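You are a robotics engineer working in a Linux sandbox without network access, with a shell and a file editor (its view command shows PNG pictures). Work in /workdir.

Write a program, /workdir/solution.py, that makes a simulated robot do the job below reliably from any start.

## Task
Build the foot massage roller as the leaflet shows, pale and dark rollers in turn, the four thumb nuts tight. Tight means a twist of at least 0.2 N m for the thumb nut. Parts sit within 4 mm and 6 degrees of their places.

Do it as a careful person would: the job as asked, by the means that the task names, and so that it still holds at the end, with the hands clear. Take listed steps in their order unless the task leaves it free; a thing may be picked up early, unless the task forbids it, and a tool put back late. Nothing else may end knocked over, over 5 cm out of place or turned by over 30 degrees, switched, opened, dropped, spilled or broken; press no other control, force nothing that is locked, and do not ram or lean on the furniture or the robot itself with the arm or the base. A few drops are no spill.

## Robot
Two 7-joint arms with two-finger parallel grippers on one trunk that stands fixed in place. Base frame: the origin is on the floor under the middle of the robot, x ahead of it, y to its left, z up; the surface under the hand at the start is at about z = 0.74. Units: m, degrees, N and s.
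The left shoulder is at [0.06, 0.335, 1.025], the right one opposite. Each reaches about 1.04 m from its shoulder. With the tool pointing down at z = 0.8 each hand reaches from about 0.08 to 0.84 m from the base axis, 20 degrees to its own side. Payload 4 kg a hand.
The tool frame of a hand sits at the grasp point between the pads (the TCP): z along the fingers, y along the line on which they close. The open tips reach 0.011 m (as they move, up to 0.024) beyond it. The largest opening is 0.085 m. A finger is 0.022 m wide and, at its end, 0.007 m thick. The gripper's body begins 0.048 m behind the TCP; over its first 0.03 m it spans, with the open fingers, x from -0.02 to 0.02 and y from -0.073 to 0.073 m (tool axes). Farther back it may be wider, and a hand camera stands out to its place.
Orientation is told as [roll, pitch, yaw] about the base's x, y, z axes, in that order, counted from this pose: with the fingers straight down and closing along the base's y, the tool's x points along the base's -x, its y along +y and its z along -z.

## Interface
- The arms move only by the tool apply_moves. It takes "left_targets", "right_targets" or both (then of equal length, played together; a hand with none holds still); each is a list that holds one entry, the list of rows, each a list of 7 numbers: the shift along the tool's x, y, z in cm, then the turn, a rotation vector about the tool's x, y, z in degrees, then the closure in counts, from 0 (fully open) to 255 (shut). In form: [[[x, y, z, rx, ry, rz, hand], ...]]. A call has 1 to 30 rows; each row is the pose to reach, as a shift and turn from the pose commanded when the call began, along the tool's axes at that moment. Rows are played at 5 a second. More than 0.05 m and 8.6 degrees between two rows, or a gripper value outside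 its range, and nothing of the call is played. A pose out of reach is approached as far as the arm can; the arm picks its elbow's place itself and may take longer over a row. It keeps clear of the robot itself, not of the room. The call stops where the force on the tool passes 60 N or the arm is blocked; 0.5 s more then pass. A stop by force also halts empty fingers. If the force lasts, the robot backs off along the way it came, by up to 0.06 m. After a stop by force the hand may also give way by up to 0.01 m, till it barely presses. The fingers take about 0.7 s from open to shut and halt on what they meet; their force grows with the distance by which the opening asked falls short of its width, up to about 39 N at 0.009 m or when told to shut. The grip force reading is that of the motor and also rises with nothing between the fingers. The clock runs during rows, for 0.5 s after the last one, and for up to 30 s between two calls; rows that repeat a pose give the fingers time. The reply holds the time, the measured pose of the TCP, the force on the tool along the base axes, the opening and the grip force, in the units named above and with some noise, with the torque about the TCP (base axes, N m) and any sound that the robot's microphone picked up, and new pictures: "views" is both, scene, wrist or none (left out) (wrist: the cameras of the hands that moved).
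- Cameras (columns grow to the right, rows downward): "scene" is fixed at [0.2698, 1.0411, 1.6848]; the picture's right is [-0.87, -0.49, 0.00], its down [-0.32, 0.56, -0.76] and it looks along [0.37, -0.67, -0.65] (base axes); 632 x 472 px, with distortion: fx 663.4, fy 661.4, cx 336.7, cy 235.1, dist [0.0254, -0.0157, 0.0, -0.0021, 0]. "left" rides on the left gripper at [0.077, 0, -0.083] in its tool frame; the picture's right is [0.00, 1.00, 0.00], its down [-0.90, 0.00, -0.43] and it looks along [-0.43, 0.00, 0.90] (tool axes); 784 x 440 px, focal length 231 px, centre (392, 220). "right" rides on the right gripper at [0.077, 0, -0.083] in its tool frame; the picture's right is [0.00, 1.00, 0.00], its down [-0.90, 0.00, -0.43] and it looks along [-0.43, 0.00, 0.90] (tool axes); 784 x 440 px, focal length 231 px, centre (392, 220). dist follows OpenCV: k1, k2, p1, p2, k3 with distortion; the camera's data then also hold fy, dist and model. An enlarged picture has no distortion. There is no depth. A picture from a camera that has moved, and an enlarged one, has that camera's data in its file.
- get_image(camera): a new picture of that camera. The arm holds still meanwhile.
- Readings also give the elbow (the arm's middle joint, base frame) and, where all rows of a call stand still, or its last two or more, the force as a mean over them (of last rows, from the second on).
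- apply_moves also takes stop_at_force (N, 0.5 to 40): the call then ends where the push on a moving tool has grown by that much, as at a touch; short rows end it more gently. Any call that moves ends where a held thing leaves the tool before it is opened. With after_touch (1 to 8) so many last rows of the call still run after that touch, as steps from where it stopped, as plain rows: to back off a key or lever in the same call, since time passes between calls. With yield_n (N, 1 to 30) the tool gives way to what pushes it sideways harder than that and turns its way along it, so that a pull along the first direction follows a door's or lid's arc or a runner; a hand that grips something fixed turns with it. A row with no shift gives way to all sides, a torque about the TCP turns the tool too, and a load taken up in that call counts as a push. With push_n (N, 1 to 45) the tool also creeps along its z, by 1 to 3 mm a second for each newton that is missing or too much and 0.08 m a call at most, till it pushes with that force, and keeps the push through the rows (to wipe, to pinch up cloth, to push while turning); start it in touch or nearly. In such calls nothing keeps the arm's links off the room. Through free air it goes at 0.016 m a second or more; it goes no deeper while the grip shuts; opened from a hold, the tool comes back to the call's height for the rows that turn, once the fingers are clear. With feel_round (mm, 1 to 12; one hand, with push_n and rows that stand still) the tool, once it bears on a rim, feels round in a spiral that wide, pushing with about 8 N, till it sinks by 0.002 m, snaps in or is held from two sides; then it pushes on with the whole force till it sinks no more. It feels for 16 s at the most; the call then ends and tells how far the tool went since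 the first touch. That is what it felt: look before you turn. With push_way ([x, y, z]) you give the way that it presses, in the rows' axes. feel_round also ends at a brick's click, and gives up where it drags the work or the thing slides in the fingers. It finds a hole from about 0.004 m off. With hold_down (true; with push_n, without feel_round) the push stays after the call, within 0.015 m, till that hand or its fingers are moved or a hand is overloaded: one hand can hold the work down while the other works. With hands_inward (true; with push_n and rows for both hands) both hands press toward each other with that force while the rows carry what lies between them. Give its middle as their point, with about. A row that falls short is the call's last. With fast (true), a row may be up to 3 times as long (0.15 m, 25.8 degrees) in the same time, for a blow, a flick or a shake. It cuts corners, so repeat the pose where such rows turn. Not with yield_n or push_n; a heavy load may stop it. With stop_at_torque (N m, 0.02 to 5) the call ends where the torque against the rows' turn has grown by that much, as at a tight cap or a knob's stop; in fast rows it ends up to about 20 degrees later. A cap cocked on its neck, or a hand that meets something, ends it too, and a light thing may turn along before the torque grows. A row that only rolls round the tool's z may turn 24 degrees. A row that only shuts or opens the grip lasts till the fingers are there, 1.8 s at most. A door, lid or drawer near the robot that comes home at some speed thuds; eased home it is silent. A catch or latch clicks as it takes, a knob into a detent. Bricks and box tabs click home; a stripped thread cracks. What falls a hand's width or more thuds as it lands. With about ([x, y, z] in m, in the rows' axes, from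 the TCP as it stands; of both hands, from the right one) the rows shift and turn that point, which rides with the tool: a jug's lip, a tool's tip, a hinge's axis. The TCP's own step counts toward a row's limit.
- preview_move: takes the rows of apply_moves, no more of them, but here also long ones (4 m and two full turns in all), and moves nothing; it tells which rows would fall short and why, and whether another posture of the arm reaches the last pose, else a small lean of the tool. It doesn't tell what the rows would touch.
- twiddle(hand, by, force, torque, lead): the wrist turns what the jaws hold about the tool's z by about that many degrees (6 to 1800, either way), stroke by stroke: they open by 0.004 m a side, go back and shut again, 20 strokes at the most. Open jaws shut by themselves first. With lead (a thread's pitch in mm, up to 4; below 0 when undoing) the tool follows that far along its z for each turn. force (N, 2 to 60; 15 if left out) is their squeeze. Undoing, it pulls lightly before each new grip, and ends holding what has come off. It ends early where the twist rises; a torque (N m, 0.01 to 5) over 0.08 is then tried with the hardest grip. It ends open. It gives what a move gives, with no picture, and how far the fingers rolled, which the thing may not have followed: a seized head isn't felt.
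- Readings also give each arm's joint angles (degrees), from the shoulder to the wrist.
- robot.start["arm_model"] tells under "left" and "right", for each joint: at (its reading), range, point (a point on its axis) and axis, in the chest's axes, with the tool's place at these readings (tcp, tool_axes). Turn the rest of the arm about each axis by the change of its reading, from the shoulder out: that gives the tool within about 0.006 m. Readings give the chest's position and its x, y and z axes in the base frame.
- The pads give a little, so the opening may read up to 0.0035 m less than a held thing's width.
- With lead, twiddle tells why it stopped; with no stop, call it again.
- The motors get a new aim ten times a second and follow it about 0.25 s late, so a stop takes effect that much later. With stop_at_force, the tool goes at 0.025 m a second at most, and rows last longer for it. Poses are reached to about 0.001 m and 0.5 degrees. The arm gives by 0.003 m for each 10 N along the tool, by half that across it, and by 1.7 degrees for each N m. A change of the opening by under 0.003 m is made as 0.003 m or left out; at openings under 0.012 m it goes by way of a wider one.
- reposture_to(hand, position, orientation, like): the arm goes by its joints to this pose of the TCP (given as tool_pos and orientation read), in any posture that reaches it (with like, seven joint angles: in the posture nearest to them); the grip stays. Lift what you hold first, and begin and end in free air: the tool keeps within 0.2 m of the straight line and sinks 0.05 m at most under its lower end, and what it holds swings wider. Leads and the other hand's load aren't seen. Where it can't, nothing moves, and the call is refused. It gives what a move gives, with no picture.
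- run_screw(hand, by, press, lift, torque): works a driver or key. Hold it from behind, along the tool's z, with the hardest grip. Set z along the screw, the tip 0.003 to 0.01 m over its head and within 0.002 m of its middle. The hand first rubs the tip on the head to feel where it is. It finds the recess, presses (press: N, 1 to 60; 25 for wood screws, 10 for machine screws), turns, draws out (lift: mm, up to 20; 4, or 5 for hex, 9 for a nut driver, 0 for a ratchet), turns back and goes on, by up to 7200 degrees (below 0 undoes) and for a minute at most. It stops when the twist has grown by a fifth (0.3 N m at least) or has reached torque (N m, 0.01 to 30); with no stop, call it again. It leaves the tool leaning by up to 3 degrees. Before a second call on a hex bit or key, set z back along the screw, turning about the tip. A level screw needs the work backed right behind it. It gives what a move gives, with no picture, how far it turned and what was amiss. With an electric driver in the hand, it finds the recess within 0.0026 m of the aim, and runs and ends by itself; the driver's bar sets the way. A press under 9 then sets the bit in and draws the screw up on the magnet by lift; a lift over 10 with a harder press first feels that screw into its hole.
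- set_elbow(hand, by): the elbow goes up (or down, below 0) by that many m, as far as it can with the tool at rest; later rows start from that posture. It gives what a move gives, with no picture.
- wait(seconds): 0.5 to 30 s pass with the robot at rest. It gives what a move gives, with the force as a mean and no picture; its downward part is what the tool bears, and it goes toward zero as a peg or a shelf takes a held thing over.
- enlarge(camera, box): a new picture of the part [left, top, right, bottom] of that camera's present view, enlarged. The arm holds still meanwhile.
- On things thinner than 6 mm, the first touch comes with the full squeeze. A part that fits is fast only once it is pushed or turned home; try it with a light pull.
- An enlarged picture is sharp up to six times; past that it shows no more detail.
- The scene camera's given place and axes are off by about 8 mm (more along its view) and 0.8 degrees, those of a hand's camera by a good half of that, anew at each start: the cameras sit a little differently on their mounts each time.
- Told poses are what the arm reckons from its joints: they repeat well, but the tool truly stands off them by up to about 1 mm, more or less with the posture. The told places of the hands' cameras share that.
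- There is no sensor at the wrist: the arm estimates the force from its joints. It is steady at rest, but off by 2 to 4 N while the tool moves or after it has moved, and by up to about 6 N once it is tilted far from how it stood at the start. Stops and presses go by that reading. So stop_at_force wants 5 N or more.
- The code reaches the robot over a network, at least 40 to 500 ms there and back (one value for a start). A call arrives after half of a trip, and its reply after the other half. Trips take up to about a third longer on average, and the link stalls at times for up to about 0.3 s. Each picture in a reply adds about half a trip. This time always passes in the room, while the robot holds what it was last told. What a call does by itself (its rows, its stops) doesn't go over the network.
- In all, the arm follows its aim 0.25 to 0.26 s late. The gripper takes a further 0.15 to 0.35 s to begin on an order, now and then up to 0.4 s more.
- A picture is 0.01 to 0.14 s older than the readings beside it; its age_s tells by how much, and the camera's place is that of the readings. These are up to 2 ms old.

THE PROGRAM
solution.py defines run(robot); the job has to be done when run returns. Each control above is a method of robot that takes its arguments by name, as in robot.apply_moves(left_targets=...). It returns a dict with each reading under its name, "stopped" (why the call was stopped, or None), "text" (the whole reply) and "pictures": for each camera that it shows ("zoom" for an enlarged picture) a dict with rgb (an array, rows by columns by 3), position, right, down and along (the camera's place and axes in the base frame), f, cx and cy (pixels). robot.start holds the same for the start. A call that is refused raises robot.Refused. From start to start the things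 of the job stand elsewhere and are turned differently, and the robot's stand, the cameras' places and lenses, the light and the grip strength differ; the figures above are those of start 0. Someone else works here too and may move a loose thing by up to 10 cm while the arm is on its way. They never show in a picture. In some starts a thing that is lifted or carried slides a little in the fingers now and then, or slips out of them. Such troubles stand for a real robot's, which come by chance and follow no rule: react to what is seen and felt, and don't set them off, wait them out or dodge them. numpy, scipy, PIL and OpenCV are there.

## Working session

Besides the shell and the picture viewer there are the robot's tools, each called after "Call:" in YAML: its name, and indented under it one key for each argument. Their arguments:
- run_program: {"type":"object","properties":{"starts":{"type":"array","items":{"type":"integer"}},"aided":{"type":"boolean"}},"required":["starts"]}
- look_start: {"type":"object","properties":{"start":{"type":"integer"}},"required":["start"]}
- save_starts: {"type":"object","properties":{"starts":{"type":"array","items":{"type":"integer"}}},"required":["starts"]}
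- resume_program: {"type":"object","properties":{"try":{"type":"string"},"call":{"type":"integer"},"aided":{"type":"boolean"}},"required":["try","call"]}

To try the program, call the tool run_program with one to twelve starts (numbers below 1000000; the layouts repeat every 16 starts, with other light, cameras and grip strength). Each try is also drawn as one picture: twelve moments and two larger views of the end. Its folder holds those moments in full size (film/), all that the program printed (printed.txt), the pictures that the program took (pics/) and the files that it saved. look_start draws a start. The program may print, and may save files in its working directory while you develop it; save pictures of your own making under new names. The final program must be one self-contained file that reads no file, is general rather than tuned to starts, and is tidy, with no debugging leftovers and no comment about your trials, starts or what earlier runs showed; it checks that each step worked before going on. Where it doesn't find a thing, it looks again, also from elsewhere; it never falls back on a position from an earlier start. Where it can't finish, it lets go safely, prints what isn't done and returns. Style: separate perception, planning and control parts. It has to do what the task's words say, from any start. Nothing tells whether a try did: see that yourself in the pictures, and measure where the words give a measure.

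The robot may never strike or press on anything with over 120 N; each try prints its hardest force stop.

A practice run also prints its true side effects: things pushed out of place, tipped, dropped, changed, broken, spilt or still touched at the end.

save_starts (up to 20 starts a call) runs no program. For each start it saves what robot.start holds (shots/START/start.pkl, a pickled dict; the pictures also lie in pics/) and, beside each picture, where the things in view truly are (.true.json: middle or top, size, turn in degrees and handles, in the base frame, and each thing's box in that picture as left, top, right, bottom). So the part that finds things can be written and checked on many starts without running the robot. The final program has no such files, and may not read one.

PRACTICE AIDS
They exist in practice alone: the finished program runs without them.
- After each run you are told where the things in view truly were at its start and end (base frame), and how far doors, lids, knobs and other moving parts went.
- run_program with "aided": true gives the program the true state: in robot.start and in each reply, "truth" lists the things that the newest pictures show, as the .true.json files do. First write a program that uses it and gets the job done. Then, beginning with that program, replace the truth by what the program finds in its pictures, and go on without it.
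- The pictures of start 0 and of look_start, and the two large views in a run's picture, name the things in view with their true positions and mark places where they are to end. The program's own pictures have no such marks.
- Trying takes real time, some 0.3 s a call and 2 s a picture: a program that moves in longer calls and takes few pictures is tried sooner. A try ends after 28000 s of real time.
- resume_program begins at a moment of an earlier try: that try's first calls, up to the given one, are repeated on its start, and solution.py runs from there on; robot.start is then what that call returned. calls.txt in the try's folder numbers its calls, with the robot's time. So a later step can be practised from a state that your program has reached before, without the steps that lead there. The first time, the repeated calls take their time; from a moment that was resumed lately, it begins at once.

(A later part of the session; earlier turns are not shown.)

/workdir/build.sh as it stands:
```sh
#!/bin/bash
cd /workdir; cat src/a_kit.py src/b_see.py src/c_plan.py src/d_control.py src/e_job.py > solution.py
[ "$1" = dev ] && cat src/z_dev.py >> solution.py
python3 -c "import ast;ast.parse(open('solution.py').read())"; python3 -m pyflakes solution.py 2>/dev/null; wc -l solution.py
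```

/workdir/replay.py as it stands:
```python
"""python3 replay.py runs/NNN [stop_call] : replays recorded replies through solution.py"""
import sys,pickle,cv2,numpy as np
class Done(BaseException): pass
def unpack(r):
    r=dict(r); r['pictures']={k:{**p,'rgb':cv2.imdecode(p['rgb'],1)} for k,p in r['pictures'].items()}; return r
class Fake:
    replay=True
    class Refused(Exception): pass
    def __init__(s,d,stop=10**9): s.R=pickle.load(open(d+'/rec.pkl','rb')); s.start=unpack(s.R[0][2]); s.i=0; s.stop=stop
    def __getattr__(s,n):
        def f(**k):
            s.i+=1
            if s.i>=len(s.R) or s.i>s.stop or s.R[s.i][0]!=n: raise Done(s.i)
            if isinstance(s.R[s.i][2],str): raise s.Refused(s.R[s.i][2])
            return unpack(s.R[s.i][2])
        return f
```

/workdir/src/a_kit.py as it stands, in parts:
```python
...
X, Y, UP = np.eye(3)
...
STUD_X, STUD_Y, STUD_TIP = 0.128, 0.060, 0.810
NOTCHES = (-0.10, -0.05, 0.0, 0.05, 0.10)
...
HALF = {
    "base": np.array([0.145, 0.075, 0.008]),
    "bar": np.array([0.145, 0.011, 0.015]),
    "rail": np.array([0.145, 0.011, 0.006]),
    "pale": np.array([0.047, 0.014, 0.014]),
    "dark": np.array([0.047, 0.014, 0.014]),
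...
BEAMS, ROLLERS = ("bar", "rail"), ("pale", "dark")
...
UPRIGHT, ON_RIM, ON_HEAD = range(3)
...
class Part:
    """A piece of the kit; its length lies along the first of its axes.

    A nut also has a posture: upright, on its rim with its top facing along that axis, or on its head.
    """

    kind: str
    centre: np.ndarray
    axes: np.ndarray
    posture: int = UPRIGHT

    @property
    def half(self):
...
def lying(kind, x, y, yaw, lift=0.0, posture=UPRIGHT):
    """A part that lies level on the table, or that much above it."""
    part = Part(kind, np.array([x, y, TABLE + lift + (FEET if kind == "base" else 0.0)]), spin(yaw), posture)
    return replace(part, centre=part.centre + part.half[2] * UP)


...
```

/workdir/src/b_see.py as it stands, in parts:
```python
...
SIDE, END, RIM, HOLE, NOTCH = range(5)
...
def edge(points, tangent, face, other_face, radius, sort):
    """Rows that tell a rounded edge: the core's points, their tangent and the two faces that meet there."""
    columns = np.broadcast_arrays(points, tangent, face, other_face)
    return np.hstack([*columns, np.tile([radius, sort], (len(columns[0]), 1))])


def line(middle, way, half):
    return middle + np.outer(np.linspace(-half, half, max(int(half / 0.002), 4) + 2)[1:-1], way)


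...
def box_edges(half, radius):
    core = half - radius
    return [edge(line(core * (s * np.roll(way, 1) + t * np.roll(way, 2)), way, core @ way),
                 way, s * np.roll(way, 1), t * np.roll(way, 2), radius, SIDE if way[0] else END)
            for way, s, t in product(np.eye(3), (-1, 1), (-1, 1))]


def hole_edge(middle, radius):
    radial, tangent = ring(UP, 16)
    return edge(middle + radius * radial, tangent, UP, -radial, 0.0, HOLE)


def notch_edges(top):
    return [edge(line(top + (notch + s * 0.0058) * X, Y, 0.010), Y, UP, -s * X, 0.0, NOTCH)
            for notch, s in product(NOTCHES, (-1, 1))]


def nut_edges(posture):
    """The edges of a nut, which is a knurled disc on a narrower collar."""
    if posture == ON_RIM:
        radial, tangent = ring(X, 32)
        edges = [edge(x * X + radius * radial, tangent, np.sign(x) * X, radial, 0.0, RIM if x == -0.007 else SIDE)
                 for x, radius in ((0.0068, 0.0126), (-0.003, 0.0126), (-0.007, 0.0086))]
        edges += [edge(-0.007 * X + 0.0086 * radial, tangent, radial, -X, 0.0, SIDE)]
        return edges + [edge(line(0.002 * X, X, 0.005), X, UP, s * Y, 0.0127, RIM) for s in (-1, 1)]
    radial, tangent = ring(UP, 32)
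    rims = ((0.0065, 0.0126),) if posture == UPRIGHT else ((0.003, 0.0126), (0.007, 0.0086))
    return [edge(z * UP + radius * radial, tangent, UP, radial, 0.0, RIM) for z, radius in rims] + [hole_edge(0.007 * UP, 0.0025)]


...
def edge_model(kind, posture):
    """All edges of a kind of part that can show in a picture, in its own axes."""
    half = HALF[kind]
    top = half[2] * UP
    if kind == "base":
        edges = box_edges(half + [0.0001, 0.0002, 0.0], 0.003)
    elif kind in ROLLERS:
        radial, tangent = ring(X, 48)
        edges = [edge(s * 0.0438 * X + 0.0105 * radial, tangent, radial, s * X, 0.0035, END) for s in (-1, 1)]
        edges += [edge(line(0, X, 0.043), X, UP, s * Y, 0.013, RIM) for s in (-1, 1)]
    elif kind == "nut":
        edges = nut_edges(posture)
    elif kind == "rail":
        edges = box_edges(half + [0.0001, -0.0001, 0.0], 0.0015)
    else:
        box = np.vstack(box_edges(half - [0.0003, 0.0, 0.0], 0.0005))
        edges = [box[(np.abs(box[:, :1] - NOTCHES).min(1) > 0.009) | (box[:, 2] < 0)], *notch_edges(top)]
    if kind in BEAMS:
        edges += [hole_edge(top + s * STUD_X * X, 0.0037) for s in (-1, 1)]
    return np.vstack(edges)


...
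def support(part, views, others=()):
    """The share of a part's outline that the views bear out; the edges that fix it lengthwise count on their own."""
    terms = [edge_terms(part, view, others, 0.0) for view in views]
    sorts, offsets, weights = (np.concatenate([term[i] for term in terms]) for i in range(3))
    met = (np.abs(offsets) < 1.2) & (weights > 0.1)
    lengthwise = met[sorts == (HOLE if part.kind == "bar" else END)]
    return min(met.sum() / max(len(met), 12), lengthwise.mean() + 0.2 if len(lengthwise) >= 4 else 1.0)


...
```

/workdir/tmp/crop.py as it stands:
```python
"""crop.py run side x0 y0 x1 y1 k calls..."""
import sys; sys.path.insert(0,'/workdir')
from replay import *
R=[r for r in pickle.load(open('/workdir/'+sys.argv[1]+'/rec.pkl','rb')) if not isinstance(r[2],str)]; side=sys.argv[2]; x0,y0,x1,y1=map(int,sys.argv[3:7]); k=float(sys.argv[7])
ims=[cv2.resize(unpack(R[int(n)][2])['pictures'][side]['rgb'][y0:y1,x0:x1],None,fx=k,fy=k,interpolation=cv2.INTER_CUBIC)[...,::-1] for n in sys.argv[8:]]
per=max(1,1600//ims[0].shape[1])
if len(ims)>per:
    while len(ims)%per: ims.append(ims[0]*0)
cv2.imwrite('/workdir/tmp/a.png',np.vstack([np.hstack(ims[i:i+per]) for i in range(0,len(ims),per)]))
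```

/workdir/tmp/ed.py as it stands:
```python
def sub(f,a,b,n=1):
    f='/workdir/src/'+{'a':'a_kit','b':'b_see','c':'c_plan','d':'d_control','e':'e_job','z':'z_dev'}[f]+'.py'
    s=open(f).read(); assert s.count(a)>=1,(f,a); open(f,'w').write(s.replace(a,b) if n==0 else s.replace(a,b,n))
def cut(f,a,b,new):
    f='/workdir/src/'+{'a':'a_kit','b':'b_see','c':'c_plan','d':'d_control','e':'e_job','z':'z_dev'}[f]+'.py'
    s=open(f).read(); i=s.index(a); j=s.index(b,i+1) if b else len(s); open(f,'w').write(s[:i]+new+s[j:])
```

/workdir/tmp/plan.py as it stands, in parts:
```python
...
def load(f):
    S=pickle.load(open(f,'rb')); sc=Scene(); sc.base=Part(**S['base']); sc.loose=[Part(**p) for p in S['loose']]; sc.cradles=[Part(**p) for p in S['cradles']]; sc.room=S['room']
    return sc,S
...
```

```bash
cd /workdir && for r in runs/017* runs/023* runs/025*; do echo -n "${r:5} "; awk '/ fill /{name=$4" "$5} /push_n/{for(i=1;i<=NF;i++) if($i=="z") printf "%s:%s ", name, $(i+1)}' $r/log.txt | sed 's/ //; s/near /n/g; s/far /f/g'; echo; done; sed -n '/^#257 /,/^#270 /p' runs/025_start185/log.txt | cut -c1-170;  sed -n '/^#311 /,/^#325 /p' runs/025_start185/log.txt | cut -c1-170; grep "seated [pd]" runs/025_start185/log.txt | cut -c1-170
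```

```text
017_start160 
017_start161 farrail:0.8167 
017_start162 
017_start163 nearbar:0.791 nrail:0.8241 nrail:0.8241 nrail:0.8243 nrail:0.8161 
017_start164 nearrail:0.8165 fright:0.8333 
017_start165 farrail:0.8159 
017_start166 nearbar:0.7926 nbar:0.7922 frail:0.8189 frail:0.815 
017_start167 farbar:0.8276 fbar:0.8065 fbar:0.7895 nbar:0.82 nbar:0.81 nbar:0.7894 frail:0.8159 nrail:0.8241 nrail:0.8241 nrail:0.8163 
023_start168 farbar:0.7906 
023_start169 farbar:0.8189 fbar:0.8186 fbar:0.8185 fbar:0.7899 frail:0.824 frail:0.824 frail:0.8239 frail:0.8156 nrail:0.816 nrail:0.8158 
023_start170 farrail:0.8376 frail:0.8156 nrail:0.8243 nrail:0.8161 nleft:0.8316 
023_start171 
023_start172 nearrail:0.8164 nrail:0.8163 
023_start173 nearleft:0.8335 
023_start174 farrail:0.8238 frail:0.8158 nrail:0.8163 
023_start175 nearbar:0.7997 nbar:0.7982 nbar:0.7902 frail:0.8246 frail:0.8168 
023_start176 
023_start177 farbar:0.8289 fbar:0.8291 fbar:0.7991 fbar:0.7908 nbar:0.8058 nbar:0.8046 nbar:0.8029 nbar:0.7924 frail:0.8166 
025_start178 
025_start179 nearbar:0.7926 nbar:0.7927 
025_start180 farbar:0.8212 fbar:0.7909 frail:0.8216 frail:0.8168 
025_start181 farrail:0.8252 frail:0.817 fright:0.8336 nright:0.833 
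025_start182 
025_start183 farrail:0.818 
025_start184 farbar:0.795 fbar:0.7904 frail:0.8159 fleft:0.8316 
025_start185 nearbar:0.8289 nbar:0.8289 nbar:0.816 nbar:0.7909 frail:0.8251 frail:0.8251 frail:0.8251 frail:0.8251 nrail:0.8256 nrail:0.8256 nrail:0.8255 nrail:0.8255 
025_start186 farbar:0.7942 nbar:0.8287 nbar:0.8215 nbar:0.7907 nrail:0.8174 nrail:0.8174 
025_start187 farrail:0.817 nrail:0.816 nright:0.8325 
025_start188 
025_start189 farbar:0.8147 fbar:0.7909 frail:0.8168 
#257 t566   check_load rail ok [720.4  28.3 837.6] tilt 1.6 sup 0.82 moved [-0.1 -0.1  1.8] px 1.3 err[-0.6  0.3  0.6] dyaw -0.2 truetilt 1
#258 t568   check_load rail ok [719.2  28.3 823.5] tilt 1.7 sup 0.82 moved [-0.2  0.   2. ] px 1.2 err[-0.8  0.3  1.5] dyaw 0.3 truetilt 1
#259 t569    settle [ 0.2  0.1 -0.5] 0.14
#260 t571     apply_m {'stop_at_force': 9} z 0.8162 F [0.4, -0.2, 2.5] gap 0.022 
#265 t579   inspect base ok [660.   28.2 750. ] tilt 0.0 sup 0.89 moved [ 0.4 -0.1 -0. ] px 0.6 err[-0.  -0.8  0. ] dyaw -0.1 truetilt 0
#265 t579   seated rail ok [719.4  28.1 793.9] tilt 0.2 sup 0.85 moved [ 0.  -0.5 -0.1] px 0.8 err[-1.6  0.1 -0.1] dyaw -0.1 truetilt 0
#265 t579 fill near rail
#268 t585   inspect base ok [658.6  28.4 750. ] tilt 0.0 sup 1.00 moved [-0.2 -1.3  0. ] px 1.3 err[-1.4 -0.6  0. ] dyaw -0.1 truetilt 0
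#268 t585 pick rail[774.2 466.7 746. ] 3 Grasp(side=1, yaw=np.float64(182.8750705573749), pitch=25.0, shift=0.0, spare=0.014)
#269 t588   pick rail ok [774.4 467.2 746. ] tilt 0.0 sup 1.00 moved [0.3 0.5 0. ] px 0.5 err[-1.6 -0.8 -0. ] dyaw -0.2 truetilt 0
#270 t590   pick rail ok [774.  467.8 746. ] tilt 0.0 sup 1.00 moved [-0.4  0.6 -0. ] px 1.3 err[-2.  -0.2 -0. ] dyaw -0.1 truetilt 0
#311 t690     apply_m {'stop_at_force': 12} z 0.8234 F [-0.4, 0.1, 0.4] gap 0.0367 
#311 t690   pick rail ok [598.6  27.2 800.9] tilt 0.2 sup 0.70 moved [-0.5  0.3 -0. ] px 1.0 err[-0.4  0.2 -1.1] dyaw -0.2 truetilt 0
#314 t693    settle [ 0.9 -0.6  0.7] 0.15
#315 t695   pick rail FAIL [599.2  26.6 800.9] tilt 0.2 sup 0.20 moved [0.6 0.6 0. ] px 2.1 err[-0.8 -0.4 -1.1] dyaw -0.1 truetilt 0
#317 t697   check_load rail ok [599.2  28.4 838.3] tilt 0.9 sup 0.90 moved [-0.3  0.5  2.3] px 1.8 err[-0.8  0.4  1.3] dyaw -0.0 truetilt 0
#318 t698   check_load rail ok [599.6  28.5 822.7] tilt 0.5 sup 0.91 moved [-0.1  0.2  1.3] px 0.3 err[-1.4  0.5  2.7] dyaw -0.1 truetilt 1
#321 t701    settle [ 0.1 -0.7 -0.2] 0.09
#322 t704     apply_m {'stop_at_force': 9} z 0.8186 F [0.6, -1.2, 1.1] gap 0.022 stopped in row 8 (left hand): the force on the tool changed 
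#323 t705     apply_m {'stop_at_force': 9} z 0.8155 F [-1.6, -0.5, 5.3] gap 0.022 
#328 t713   inspect base ok [658.7  28.5 750. ] tilt 0.0 sup 0.99 moved [-0.4 -0.2  0. ] px 0.4 err[-1.3  0.5  0. ] dyaw -0.1 truetilt 0
#328 t713   seated rail ok [599.1  28.9 794.1] tilt 0.0 sup 0.84 moved [-0.3  0.4  0.1] px 0.4 err[-0.9  0.9  0.1] dyaw -0.4 truetilt 0
#328 t713 fill far left nut
#330 t717   inspect base ok [658.7  28.8 750. ] tilt 0.0 sup 1.00 moved [-0.3  0.  -0. ] px 3.3 err[-1.3  0.8  0. ] dyaw 0.1 truetilt 0
#330 t717 pick nut[550.5  99.2 747. ] -0 Grasp(side=1, yaw=np.float64(180.0), pitch=0.0, shift=0.0, spare=0.014)
#331 t721   pick nut ok [550.7  99.4 747. ] tilt 0.0 sup 1.00 moved [ 0.1  0.2 -0. ] px 0.2 err[-0.3  0.4 -0. ] dyaw 0.0 truetilt 0
#332 t723   pick nut ok [550.4  99.5 747. ] tilt 0.0 sup 1.00 moved [-0.3  0.1 -0. ] px 0.5 err[-0.6  0.5 -0. ] dyaw 0.0 truetilt 0
#333 t725     apply_m {'stop_at_force': 12} z 0.767 F [-0.2, -0.2, 0.2] gap 0.0396 
#335 t727    settle [-0.3 -0.1  0.2] -0.10
#336 t728   pick nut ok [550.2  99.6 747. ] tilt 0.0 sup 1.00 moved [-0.2  0.1 -0. ] px 0.3 err[-0.8  0.6 -0. ] dyaw 0.0 truetilt 0
#342 t739   check_load nut ok [718.1 156.6 842.2] tilt 0.1 sup 0.76 moved [ 0.1 -0.  -0. ] px 0.3 err[-0.9 -0.4  0.2] dyaw 0.0 truetilt 0
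#346 t743    settle [ 0.   0.6 -0.4] -0.26
#347 t744     apply_m {'stop_at_force': 6} z 0.8331 F [0.1, -1.4, 3.2] gap 0.0255 
#347 t744   check_load nut ok [719.1 156.  813.2] tilt 0.5 sup 0.91 moved [ 0.1 -0.2  0.2] px 0.5 err[-0.9 -1.   0.2] dyaw 0.0 truetilt 0
#347 t744    set_nut held [ 0.1 -0.1 20.1] foot 0.8059
#348 t806     twiddle {'hand': 'left', 'by': 1080, 'force': 15, 'torque': 0.35, 'lead': 1.0} z 0.8328 F [-0.5, -1.4, 1.0] gap 0.0385  fingers rolled: 820.0 strokes: 6
#363 t827    wring False 25.3 25.3 25.3 25.3 25.3 25.3 25.3 25.3 25.3 25.3 25.3 25.3 25.3 38.1 T -0.01 grip 40.2
#364 t887     twiddle {'hand': 'left', 'by': 1080, 'force': 15, 'torque': 0.35, 'lead': 1.0} z 0.8268 F [-0.3, 0.1, 1.2] gap 0.0381  fingers rolled: 750.0 strokes: 5
#379 t907    wring False 25.3 25.3 25.3 25.3 25.3 25.3 25.3 25.3 25.3 25.3 25.3 25.3 25.3 38.5 T -0.06 grip 40.3
#380 t960     twiddle {'hand': 'left', 'by': 1080, 'force': 15, 'torque': 0.35, 'lead': 1.0} z 0.8281 F [0.4, -0.7, 0.2] gap 0.0385 the twist at the wrist rose to the tor
#395 t979    wring True 26.0 26.0 25.5 25.3 25.3 25.5 25.5 26.0 26.0 25.5 25.3 25.3 25.5 38.7 T 0.24 grip 40.3
#410 t997    wring True 25.5 26.0 26.0 25.5 25.3 25.3 25.5 26.0 26.0 25.5 25.3 25.3 25.5 38.5 T 0.19 grip 40.5
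#413 t1003   inspect base ok [658.7  28.9 750. ] tilt 0.0 sup 1.00 moved [-0.1 -0.   0. ] px 1.5 err[-1.3 -0.1  0. ] dyaw -0.0 truetilt 0
#413 t1003   seated nut ok [719.5 156.5 806.6] tilt 0.2 sup 0.86 moved [ 0.4  0.8 -0.4] px 1.5 err[-0.5 -0.5 -0.4] dyaw 0.0 truetilt 0
#413 t1003 fill near left nut
#415 t1007   inspect base ok [659.2  28.8 750. ] tilt 0.0 sup 1.00 moved [0.2 0.6 0. ] px 3.1 err[-0.8 -0.2  0. ] dyaw 0.0 truetilt 0
#415 t1007 pick nut[550.9  39.7 747. ] 0 Grasp(side=1, yaw=np.float64(180.0), pitch=0.0, shift=0.0, spare=0.014)
#416 t1011   pick nut ok [550.7  39.5 747. ] tilt 0.0 sup 1.00 moved [-0.2 -0.2 -0. ] px 0.3 err[-0.3  0.5 -0. ] dyaw 0.0 truetilt 0
#417 t1013   pick nut ok [550.6  39.8 747. ] tilt 0.0 sup 1.00 moved [-0.   0.3 -0. ] px 0.5 err[-0.4  0.8 -0. ] dyaw 0.0 truetilt 0
#418 t1015     apply_m {'stop_at_force': 12} z 0.7669 F [0.2, -1.6, 1.2] gap 0.0396 
#421 t1018    settle [-0.2  0.4  0.1] -0.30
#422 t1019   pick nut ok [550.8  40.  747. ] tilt 0.0 sup 1.00 moved [ 0.1  0.2 -0. ] px 0.5 err[-1.2  0.  -0. ] dyaw 0.0 truetilt 1
#428 t1030   check_load nut ok [599.3 156.5 842.1] tilt 0.1 sup 0.94 moved [ 0.1 -0.  -0. ] px 0.2 err[-0.7 -0.5  0.1] dyaw 0.0 truetilt 1
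#432 t1034    settle [-0.4 -0.6 -0.5] -0.32
#433 t1036     apply_m {'stop_at_force': 6} z 0.8321 F [-0.8, -1.5, 1.0] gap 0.0255 stopped in row 3 (left hand): the force on the tool changed 
#434 t1037     apply_m {'stop_at_force': 6} z 0.8321 F [-1.8, -1.1, 4.3] gap 0.0255 
#434 t1037   check_load nut ok [599.3 156.5 812.8] tilt 0.0 sup 0.94 moved [ 0.1 -0.  -0.3] px 0.4 err[-0.7 -0.5 -0.2] dyaw 0.0 truetilt 0
#434 t1037    set_nut held [ 0.3 -0.  19. ] foot 0.8061
#435 t1100     twiddle {'hand': 'left', 'by': 1080, 'force': 15, 'torque': 0.35, 'lead': 1.0} z 0.8316 F [0.1, -1.1, -0.2] gap 0.0385  fingers rolled: 840.0 strokes: 6
#450 t1120    wring False 25.5 25.5 25.5 25.5 25.5 25.5 25.5 25.5 25.5 25.5 25.5 25.5 25.3 38.5 T -0.05 grip 40.3
#451 t1181     twiddle {'hand': 'left', 'by': 1080, 'force': 15, 'torque': 0.35, 'lead': 1.0} z 0.8273 F [-1.5, -0.2, 0.2] gap 0.0385  fingers rolled: 780.0 strokes: 5
#466 t1202    wring False 25.3 25.3 25.3 25.3 25.3 25.3 25.3 25.3 25.3 25.3 25.3 25.3 25.3 38.5 T -0.08 grip 40.5
#467 t1253     twiddle {'hand': 'left', 'by': 1080, 'force': 15, 'torque': 0.35, 'lead': 1.0} z 0.8284 F [-1.0, -0.3, 0.2] gap 0.0385 the twist at the wrist rose to the t
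#482 t1271    wring True 26.0 26.0 25.5 25.5 25.3 25.5 25.5 26.0 26.0 25.5 25.3 25.3 25.5 38.7 T 0.15 grip 40.1
#497 t1290    wring True 25.5 26.0 26.0 25.5 25.3 25.3 25.5 26.0 26.0 25.5 25.3 25.3 25.5 38.5 T 0.18 grip 40.1
#500 t1296   inspect base ok [659.2  28.9 750. ] tilt 0.0 sup 1.00 moved [-0.2 -0.   0. ] px 2.2 err[-0.8 -0.1  0. ] dyaw -0.1 truetilt 0
#500 t1296   seated nut ok [599.8 157.1 806.6] tilt 0.4 sup 0.84 moved [-0.   0.4 -0.4] px 0.7 err[-1.2  0.1 -0.4] dyaw 0.0 truetilt 0
#500 t1296 fill far right nut
#503 t1303   inspect base ok [659.1  29.5 750. ] tilt 0.0 sup 0.93 moved [-0.5 -0.1  0. ] px 0.9 err[-0.9  0.5  0. ] dyaw -0.1 truetilt 0
#503 t1303 pick nut[550.2 -78.9 747. ] -0 Grasp(side=-1, yaw=np.float64(-165.0), pitch=0.0, shift=0.0, spare=0.014)
#504 t1307   pick nut ok [550.2 -79.5 747. ] tilt 0.0 sup 1.00 moved [ 0.  -0.6  0. ] px 0.7 err[-0.8  0.5 -0. ] dyaw 0.0 truetilt 0
#505 t1309   pick nut ok [550.3 -79.3 747. ] tilt 0.0 sup 1.00 moved [ 0.1  0.2 -0. ] px 0.4 err[-0.7  0.7 -0. ] dyaw 0.0 truetilt 0
#506 t1310     apply_m {'stop_at_force': 12} z 0.7673 F [-0.2, 1.3, 1.1] gap 0.0392 
#509 t1313    settle [-0.5  0.2 -0.1] 0.10
#510 t1315   pick nut ok [549.7 -79.4 747. ] tilt 0.0 sup 0.84 moved [-0.6  0.1 -0. ] px 1.1 err[-1.3  0.6 -0. ] dyaw 0.0 truetilt 0
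#516 t1325   base_stays base ok [659.6  29.4 750. ] tilt 0.0 sup 0.92 moved [0.1 0.5 0. ] px 0.6 err[-0.4  0.4  0. ] dyaw -0.1 truetilt 0
#516 t1325   check_load nut ok [718.9 -98.8 841.7] tilt 1.4 sup 0.73 moved [ 0.3 -0.1 -0.1] px 1.2 err[-1.1  0.2 -0.3] dyaw 0.0 truetilt 0
#520 t1330    settle [-0.1  0.2  0.4] -0.01
#521 t1331     apply_m {'stop_at_force': 6} z 0.8328 F [-0.7, 1.4, 1.5] gap 0.0253 
#521 t1331   check_load nut ok [719.1 -98.8 812.8] tilt 1.3 sup 0.73 moved [ 0.2 -0.1 -0.1] px 1.2 err[-0.9  0.2 -0.2] dyaw 0.0 truetilt 0
#521 t1331    set_nut held [-1.  -0.6 19.9] foot 0.8059
#522 t1395     twiddle {'hand': 'right', 'by': 1080, 'force': 15, 'torque': 0.35, 'lead': 1.0} z 0.8299 F [-1.1, 1.0, -0.9] gap 0.0385  fingers rolled: 950.0 strokes: 6
#538 t1420    wring False 25.5 25.5 25.5 25.5 25.5 25.5 25.5 25.5 25.5 25.5 25.5 25.5 25.5 38.5 T -0.01 grip 40.7
#539 t1484     twiddle {'hand': 'right', 'by': 1080, 'force': 15, 'torque': 0.35, 'lead': 1.0} z 0.827 F [-1.1, 0.6, -1.2] gap 0.0387  fingers rolled: 890.0 strokes: 6
#555 t1509    wring False 26.0 26.0 26.0 26.0 26.0 26.0 26.0 26.0 26.0 26.0 26.0 26.0 26.0 38.7 T -0.02 grip 40.1
#556 t1538     twiddle {'hand': 'right', 'by': 1080, 'force': 15, 'torque': 0.35, 'lead': 1.0} z 0.8273 F [0.3, 2.3, -2.3] gap 0.0392 the twist at the wrist rose to the t
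#571 t1558    wring True 25.5 25.5 25.5 26.0 26.0 25.5 25.3 25.3 25.5 26.0 26.0 25.5 25.3 38.5 T 0.21 grip 40.4
#586 t1578    wring True 25.3 25.3 25.5 26.0 26.0 25.5 25.3 25.3 25.5 26.0 26.0 25.5 25.5 38.5 T 0.25 grip 40.5
#589 t1584   inspect base ok [659.2  29.1 750. ] tilt 0.0 sup 0.94 moved [0.3 0.1 0. ] px 0.8 err[-0.8  0.1  0. ] dyaw -0.3 truetilt 0
#589 t1584   seated nut ok [718.3 -99.2 807.1] tilt 0.7 sup 0.85 moved [0.  0.2 0.1] px 0.5 err[-0.7  0.8  0.1] dyaw 0.0 truetilt 0
#589 t1584 fill near right nut
#591 t1589   inspect base ok [658.6  28.9 750. ] tilt 0.0 sup 1.00 moved [ 0.2 -0.6  0. ] px 0.8 err[-1.4 -0.1  0. ] dyaw -0.3 truetilt 0
#591 t1589 pick nut[551.1 -19.7 747. ] 0 Grasp(side=-1, yaw=np.float64(-180.0), pitch=0.0, shift=0.0, spare=0.014)
#592 t1592   pick nut ok [551.2 -19.9 747. ] tilt 0.0 sup 1.00 moved [ 0.1 -0.1  0. ] px 0.2 err[-0.8  0.1 -0. ] dyaw 0.0 truetilt 0
#593 t1594   pick nut ok [551.3 -19.6 747. ] tilt 0.0 sup 1.00 moved [0.1 0.2 0. ] px 0.5 err[-0.7  0.4 -0. ] dyaw 0.0 truetilt 0
#594 t1596     apply_m {'stop_at_force': 12} z 0.7674 F [0.4, 1.4, 0.7] gap 0.0392 
#597 t1599    settle [0.4 0.2 0. ] -0.10
#598 t1601   pick nut ok [551.1 -20.  747. ] tilt 0.0 sup 0.75 moved [-0.3 -0.4 -0. ] px 1.0 err[-0.9  1.  -0. ] dyaw 0.0 truetilt 1
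#604 t1611   check_load nut ok [598.7 -98.5 842.7] tilt 1.9 sup 0.73 moved [-0.2 -0.   0.2] px 1.3 err[-1.3 -0.5 -0.3] dyaw 0.0 truetilt 1
#608 t1616    settle [0.1 0.2 0.1] 0.38
#609 t1617     apply_m {'stop_at_force': 6} z 0.8331 F [-1.7, 1.2, 3.3] gap 0.0253 
#609 t1617   check_load nut ok [597.5 -98.7 813.3] tilt 0.9 sup 0.73 moved [0.3 0.1 0.2] px 0.8 err[-1.5  0.3  0.3] dyaw 0.0 truetilt 0
#609 t1617    set_nut held [-0.3 -0.4 20. ] foot 0.8061
#610 t1682     twiddle {'hand': 'right', 'by': 1080, 'force': 15, 'torque': 0.35, 'lead': 1.0} z 0.8313 F [-0.4, 2.3, -1.1] gap 0.0385  fingers rolled: 970.0 strokes: 6
#626 t1707    wring False 25.5 25.5 25.5 25.5 25.5 25.5 25.5 25.5 25.5 25.5 25.5 25.5 25.5 38.5 T 0.04 grip 40.2
#627 t1771     twiddle {'hand': 'right', 'by': 1080, 'force': 15, 'torque': 0.35, 'lead': 1.0} z 0.8254 F [0.0, 2.9, -1.1] gap 0.0381  fingers rolled: 910.0 strokes: 6
#643 t1795    wring False 26.0 26.0 26.0 26.0 26.0 26.0 26.0 26.0 26.0 26.0 26.0 26.0 26.0 38.7 T 0.05 grip 40.4
#644 t1813     twiddle {'hand': 'right', 'by': 1080, 'force': 15, 'torque': 0.35, 'lead': 1.0} z 0.8278 F [-0.1, 2.2, -2.2] gap 0.0392 the twist at the wrist rose to the 
#660 t1837    wring True 26.0 26.0 25.5 25.3 25.3 25.3 25.5 25.5 26.0 26.0 25.5 25.3 25.3 38.5 T 0.28 grip 40.0
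#675 t1857    wring True 25.3 25.5 26.0 26.0 25.5 25.5 25.3 25.5 26.0 26.0 26.0 25.5 25.3 38.5 T 0.28 grip 40.4
#678 t1863   inspect base ok [658.3  28.8 750. ] tilt 0.0 sup 1.00 moved [ 0.1 -0.3  0. ] px 0.5 err[-1.7  0.8  0. ] dyaw 0.7 truetilt 0
#678 t1863   seated nut ok [597.5 -98.5 807.8] tilt 0.6 sup 0.86 moved [0.4 0.2 0.8] px 1.5 err[-0.5  0.5  0.8] dyaw 0.0 truetilt 0
#142 t341   seated pale ok [658.2 128.5 783.1] tilt 1.1 sup 0.72 moved [-1.  -0.3  1.1] px 0.8 err[-0.8  0.5  1.1] dyaw -0.2 truetilt 0
#163 t375   seated pale ok [659.1  28.9 782.6] tilt 1.3 sup 0.75 moved [-0.1  0.1  0.6] px 0.8 err[-0.9  0.9  0.6] dyaw -0.0 truetilt 0
#178 t403   seated pale ok [659.  -70.5 782.7] tilt 1.2 sup 0.70 moved [-0.5  0.2  0.7] px 1.4 err[-0.   1.5  0.7] dyaw 0.5 truetilt 0
#198 t438   seated dark ok [660.2  79.  783.7] tilt 0.8 sup 0.75 moved [ 0.4 -0.3  1.7] px 1.6 err[0.2 1.  1.7] dyaw 0.5 truetilt 0
#215 t470   seated dark ok [659.6 -20.8 783.8] tilt 1.1 sup 0.74 moved [-0.2  0.2  1.8] px 1.4 err[-0.4  1.2  1.8] dyaw 0.2 truetilt 0
```

```bash
cd /workdir && python3 tmp/crop.py runs/025_start178 left 0 0 784 440 1 120 121 122 123; grep -B12 "recover the bar part slipped" runs/025_start178/log.txt | cut -c1-170; python3 - <<'EOF'
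import pickle
R=[r for r in pickle.load(open('/workdir/runs/025_start178/rec.pkl','rb')) if not isinstance(r[2],str)]
for n in range(115,121): print(n,R[n][0],R[n][2]['left_tool_pos'],R[n][2]['left_orientation'],R[n][2]['left_finger_gap'],[l for l in R[n][2]['text'].split('\n') if 'sound' in l or 'stopped' in l])
print([t for t in R[123][2]['truth'] if 'bar' in t['name']])
EOF
```

```text
#106 t249   inspect base ok [649.8  50.5 750. ] tilt 0.0 sup 0.95 moved [ 0. -0.  0.] px 0.0 err[-0.2  0.5  0. ] dyaw 0.4 truetilt 0
#106 t249   seated bar ok [710.1  50.1 772.9] tilt 0.2 sup 0.85 moved [ 0.8  0.3 -0.1] px 0.4 err[-0.9  0.1 -0.1] dyaw 0.3 truetilt 0
#106 t249 fill near bar
#109 t255   inspect base ok [649.7  50.6 750. ] tilt 0.0 sup 1.00 moved [-0.1 -0.   0. ] px 0.1 err[-0.3  0.6  0. ] dyaw 0.3 truetilt 0
#109 t255 pick bar[708.2 316.4 755. ] -7 Grasp(side=1, yaw=np.float64(173.13025891491463), pitch=25.0, shift=0.0, spare=0.014)
#110 t259   pick bar ok [708.2 316.5 755. ] tilt 0.0 sup 1.00 moved [0.  0.1 0. ] px 0.3 err[-0.8  0.5  0. ] dyaw 0.2 truetilt 0
#111 t260   pick bar ok [708.3 316.  755. ] tilt 0.0 sup 0.95 moved [ 0.2 -0.4 -0. ] px 0.9 err[-0.7  0.   0. ] dyaw 0.2 truetilt 0
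#112 t263     apply_m {'stop_at_force': 12} z 0.7722 F [-0.2, -2.1, -0.3] gap 0.0364 
#112 t263   pick bar ok [708.4 316.  755. ] tilt 0.0 sup 0.98 moved [ 0.1  0.  -0. ] px 0.3 err[-0.6  0.   0. ] dyaw 0.2 truetilt 0
#115 t266    settle [0.4 0.4 0.1] -0.07
#116 t267   pick bar ok [708.3 315.9 755. ] tilt 0.0 sup 0.99 moved [-0.1 -0.2 -0. ] px 0.6 err[-0.7 -0.1  0. ] dyaw 0.2 truetilt 0
#118 t270     apply_m {} z 0.8629 F [-0.9, -0.3, -1.0] gap 0.0 stopped in row 5 (left hand): the held thing left the tool; 
#118 t270 recover the bar part slipped out
115 apply_moves [0.7088, 0.3164, 0.7725] [0.1, 24.9, 173.2] 0.0364 []
116 apply_moves [0.7085, 0.3161, 0.7726] [-0.4, 24.8, 173.0] 0.0221 []
117 apply_moves [0.7079, 0.3158, 0.8618] [0.2, 24.8, 173.2] 0.0221 []
118 apply_moves [0.6679, 0.2261, 0.8629] [-0.4, 24.7, 145.1] 0.0 ['stopped in row 5 (left hand): the held thing left the tool; the commanded pose is now the measured one']
119 apply_moves [0.6678, 0.2259, 0.8629] [-0.5, 24.7, 145.0] 0.01 []
120 apply_moves [0.6333, 0.1365, 0.9228] [0.5, 24.7, -179.7] 0.0844 []
[{'name': 'notched bar', 'centre': [0.711, 0.05, 0.773], 'size': [0.29, 0.022, 0.03], 'yaw': -90.0, 'tilt': 0, 'foot_top_z': [0.758, 0.788]}, {'name': 'notched bar', 'centre': [0.689, 0.277, 0.751], 'size': [0.29, 0.022, 0.03], 'yaw': -21.0, 'tilt': 90, 'foot_top_z': [0.74, 0.762]}]
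```

View /workdir/tmp/a.png

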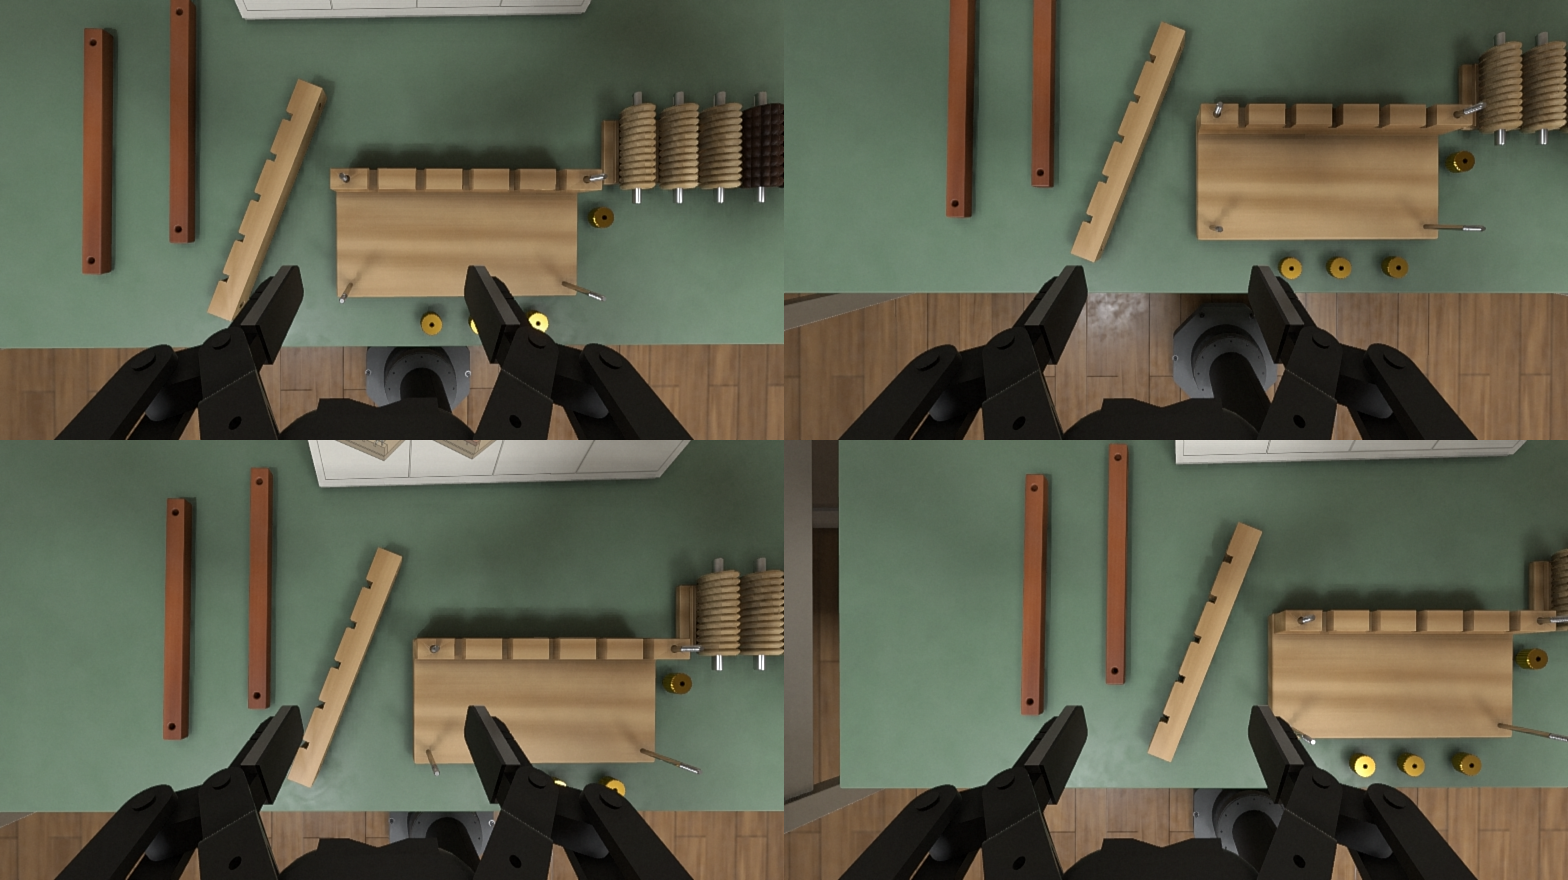

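```bash
cd /workdir && cp -r src src_bak_ctx5 && sed -i 's/ON_RIM/ON_SIDE/g' src/*.py && cd tmp && cat > e3.py <<'EOF'
from ed import *
sub('a','''    A nut also has a posture: upright, on its rim with its top facing along that axis, or on its head.
''','''    A nut or a bar also has a posture: upright, on its side, or on its head.
    On its side, a nut's top faces along the first axis and a bar's along the second.
''')
sub('a','''        return HALF[self.kind][::-1] if self.posture == ON_SIDE else HALF[self.kind]
''','''        if self.posture != ON_SIDE:
            return HALF[self.kind]
        return HALF[self.kind][[2, 1, 0] if self.kind == "nut" else [0, 2, 1]]
''')
cut('b','def notch_edges(','def nut_edges(','''def bar_edges(posture):
    """The edges of a bar, whose notches open upwards, sideways or downwards."""
    half = lying("bar", 0, 0, 0, posture=posture).half
    opening, top = (UP, Y, -UP)[posture], half[2] * UP
    box = np.vstack(box_edges(half - [0.0003, 0.0, 0.0], 0.0005))
    edges = [box[(np.abs(box[:, :1] - NOTCHES).min(1) > 0.009) | (box[:, :3] @ opening < 0)]]
    if posture == ON_HEAD:
        return edges
    middle, length = (top, 0.010) if posture == UPRIGHT else (top + 0.011 * Y, 0.004)
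    edges += [edge(line(middle + (notch + s * 0.0058) * X, Y, length), Y, UP, -s * X, 0.0, NOTCH)
              for notch, s in product(NOTCHES, (-1, 1))]
    if posture == ON_SIDE:
        edges += [edge(line(top + notch * X + 0.006 * Y, X, 0.005), X, UP, Y, 0.0, NOTCH) for notch in NOTCHES]
    return edges


''')
cut('b','''        box = np.vstack(box_edges(half - [0.0003, 0.0, 0.0], 0.0005))
        edges = [box[(np.abs(box[:, :1] - NOTCHES).min(1) > 0.009) | (box[:, 2] < 0)]''','''        edges += [hole_edge(top''','''        edges = bar_edges(posture)
    if kind in BEAMS and posture != ON_SIDE:
''')
sub('b','''    top = half[2] * UP
    if kind == "base":''','''    if kind == "base":''')
sub('b','hole_edge(top + s * STUD_X * X, 0.0037)','hole_edge(half[2] * UP + s * STUD_X * X, 0.0037)')
sub('b','''lengthwise = met[sorts == (HOLE if part.kind == "bar" else END)]''','''lengthwise = met[sorts == (END if part.kind != "bar" else NOTCH if part.posture == ON_SIDE else HOLE)]''')
EOF
python3 e3.py; cd ..; ./build.sh dev; cat tmp/ds.py; (python3 tmp/keepall.py runs/025_start178 >/dev/null 2>&1 &) ; python3 tmp/crop.py runs/025_start178 left 280 60 480 340 3 122 123
```

```text
1659 solution.py
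import pickle,numpy as np,glob,cv2,sys,time
sys.path.insert(0,'/workdir')
exec(open('/workdir/src/a_kit.py').read()+open('/workdir/src/b_see.py').read())
np.set_printoptions(precision=2,suppress=True,linewidth=170)
NAME={'roller base':'base','notched bar':'bar','top rail':'rail','ribbed roller':'pale','studded roller':'dark','thumb nut':'nut'}
def as_part(t):
    k=NAME[t['name']]; return lying(k,*t['centre'][:2],t['yaw']+(90 if k in ROLLERS else 0),CRADLE_LIFT if k in ROLLERS else 0)
def load(f):
    D=pickle.load(open(f,'rb')); cams={'left':Camera(),'right':Camera()}; V={'left':[],'right':[]}; T={}
    for d in D:
        v=View(cams[d['side']],d['cam'],d['p']+d['R']@[0.077,0,-0.083],[b@d['R'].T+d['p'] for b in gripper_blocks(d['gap'])]); v.tag=d['tag']; V[d['side']].append(v)
        for t in d['truth']:
            if t['name'] in NAME and abs(t['centre'][1])<.65 and t['centre'][0]<1: T.setdefault(tuple(t['centre']),t)
    for s in V: cams[s].table=table_colour(V[s][:4])
    return V,[as_part(t) for t in T.values()]
FILES=sorted(glob.glob('/workdir/runs/009*/data.pkl'))
def draw(v,parts,others=(),k=2):
    im=cv2.resize(np.clip(v.rgb,0,255).astype(np.uint8),None,fx=k,fy=k,interpolation=cv2.INTER_CUBIC)
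    m=cv2.resize(v.unhidden.astype(np.uint8),None,fx=k,fy=k,interpolation=cv2.INTER_NEAREST)
    im[cv2.morphologyEx(m,cv2.MORPH_GRADIENT,np.ones((2,2)))>0]=(0,200,255)
    for p in parts:
        P,N,S=outline(p,v,others)
        if len(P)<4: continue
        _,o,w,_,_=edge_terms(p,v,others,0)
        for u,a,b in zip(v.project(P),o,w): cv2.circle(im,tuple(((u+.5)*k-.5).round().astype(int)),1,(0,255,0) if abs(a)<1.2 and b>.1 else (255,0,0),-1)
    return im[...,::-1]
def kept():
    out=[]
    for n,a,b,vs,oth,d,s,T in pickle.load(open('/workdir/tmp/keep.pkl','rb')):
        V=[]
        for x in vs:
            v=View.__new__(View); v.__dict__.update(x); c=Camera(); c.__dict__.update(x['camera']); v.camera=c; V.append(v)
        out.append((n,Part(**a),Part(**b),V,[Part(**o) for o in oth],d,s,T))
    return out
def tracks(run,want=lambda k:True):
    keep,pics=pickle.load(open(run+'/tracks.pkl','rb')); R=[r for r in pickle.load(open(run+'/rec.pkl','rb')) if not isinstance(r[2],str)]
    from types import SimpleNamespace as NS
    for k in keep:
        k=NS(**k); k.was=Part(**k.was); k.now=Part(**k.now); k.others=[Part(**o) for o in k.others]; k.kind=k.was.kind; k.run=run[-12:]
        if not want(k): continue
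        V=[]
        for i in k.views:
            p=pics[i]; c=Camera(); c.__dict__.update(p['camera']); pic=dict(R[p['n']][2]['pictures'][p['side']]); pic['rgb']=cv2.imdecode(pic['rgb'],1); V.append(View(c,pic,p['told_eye'],p['gripper']))
        k.views=V; T=[t for t in k.truth if NAME.get(t['name'])==k.kind]; k.true=min(T,key=lambda t:np.linalg.norm(t['centre']-k.was.centre)) if T else None
        yield k
```

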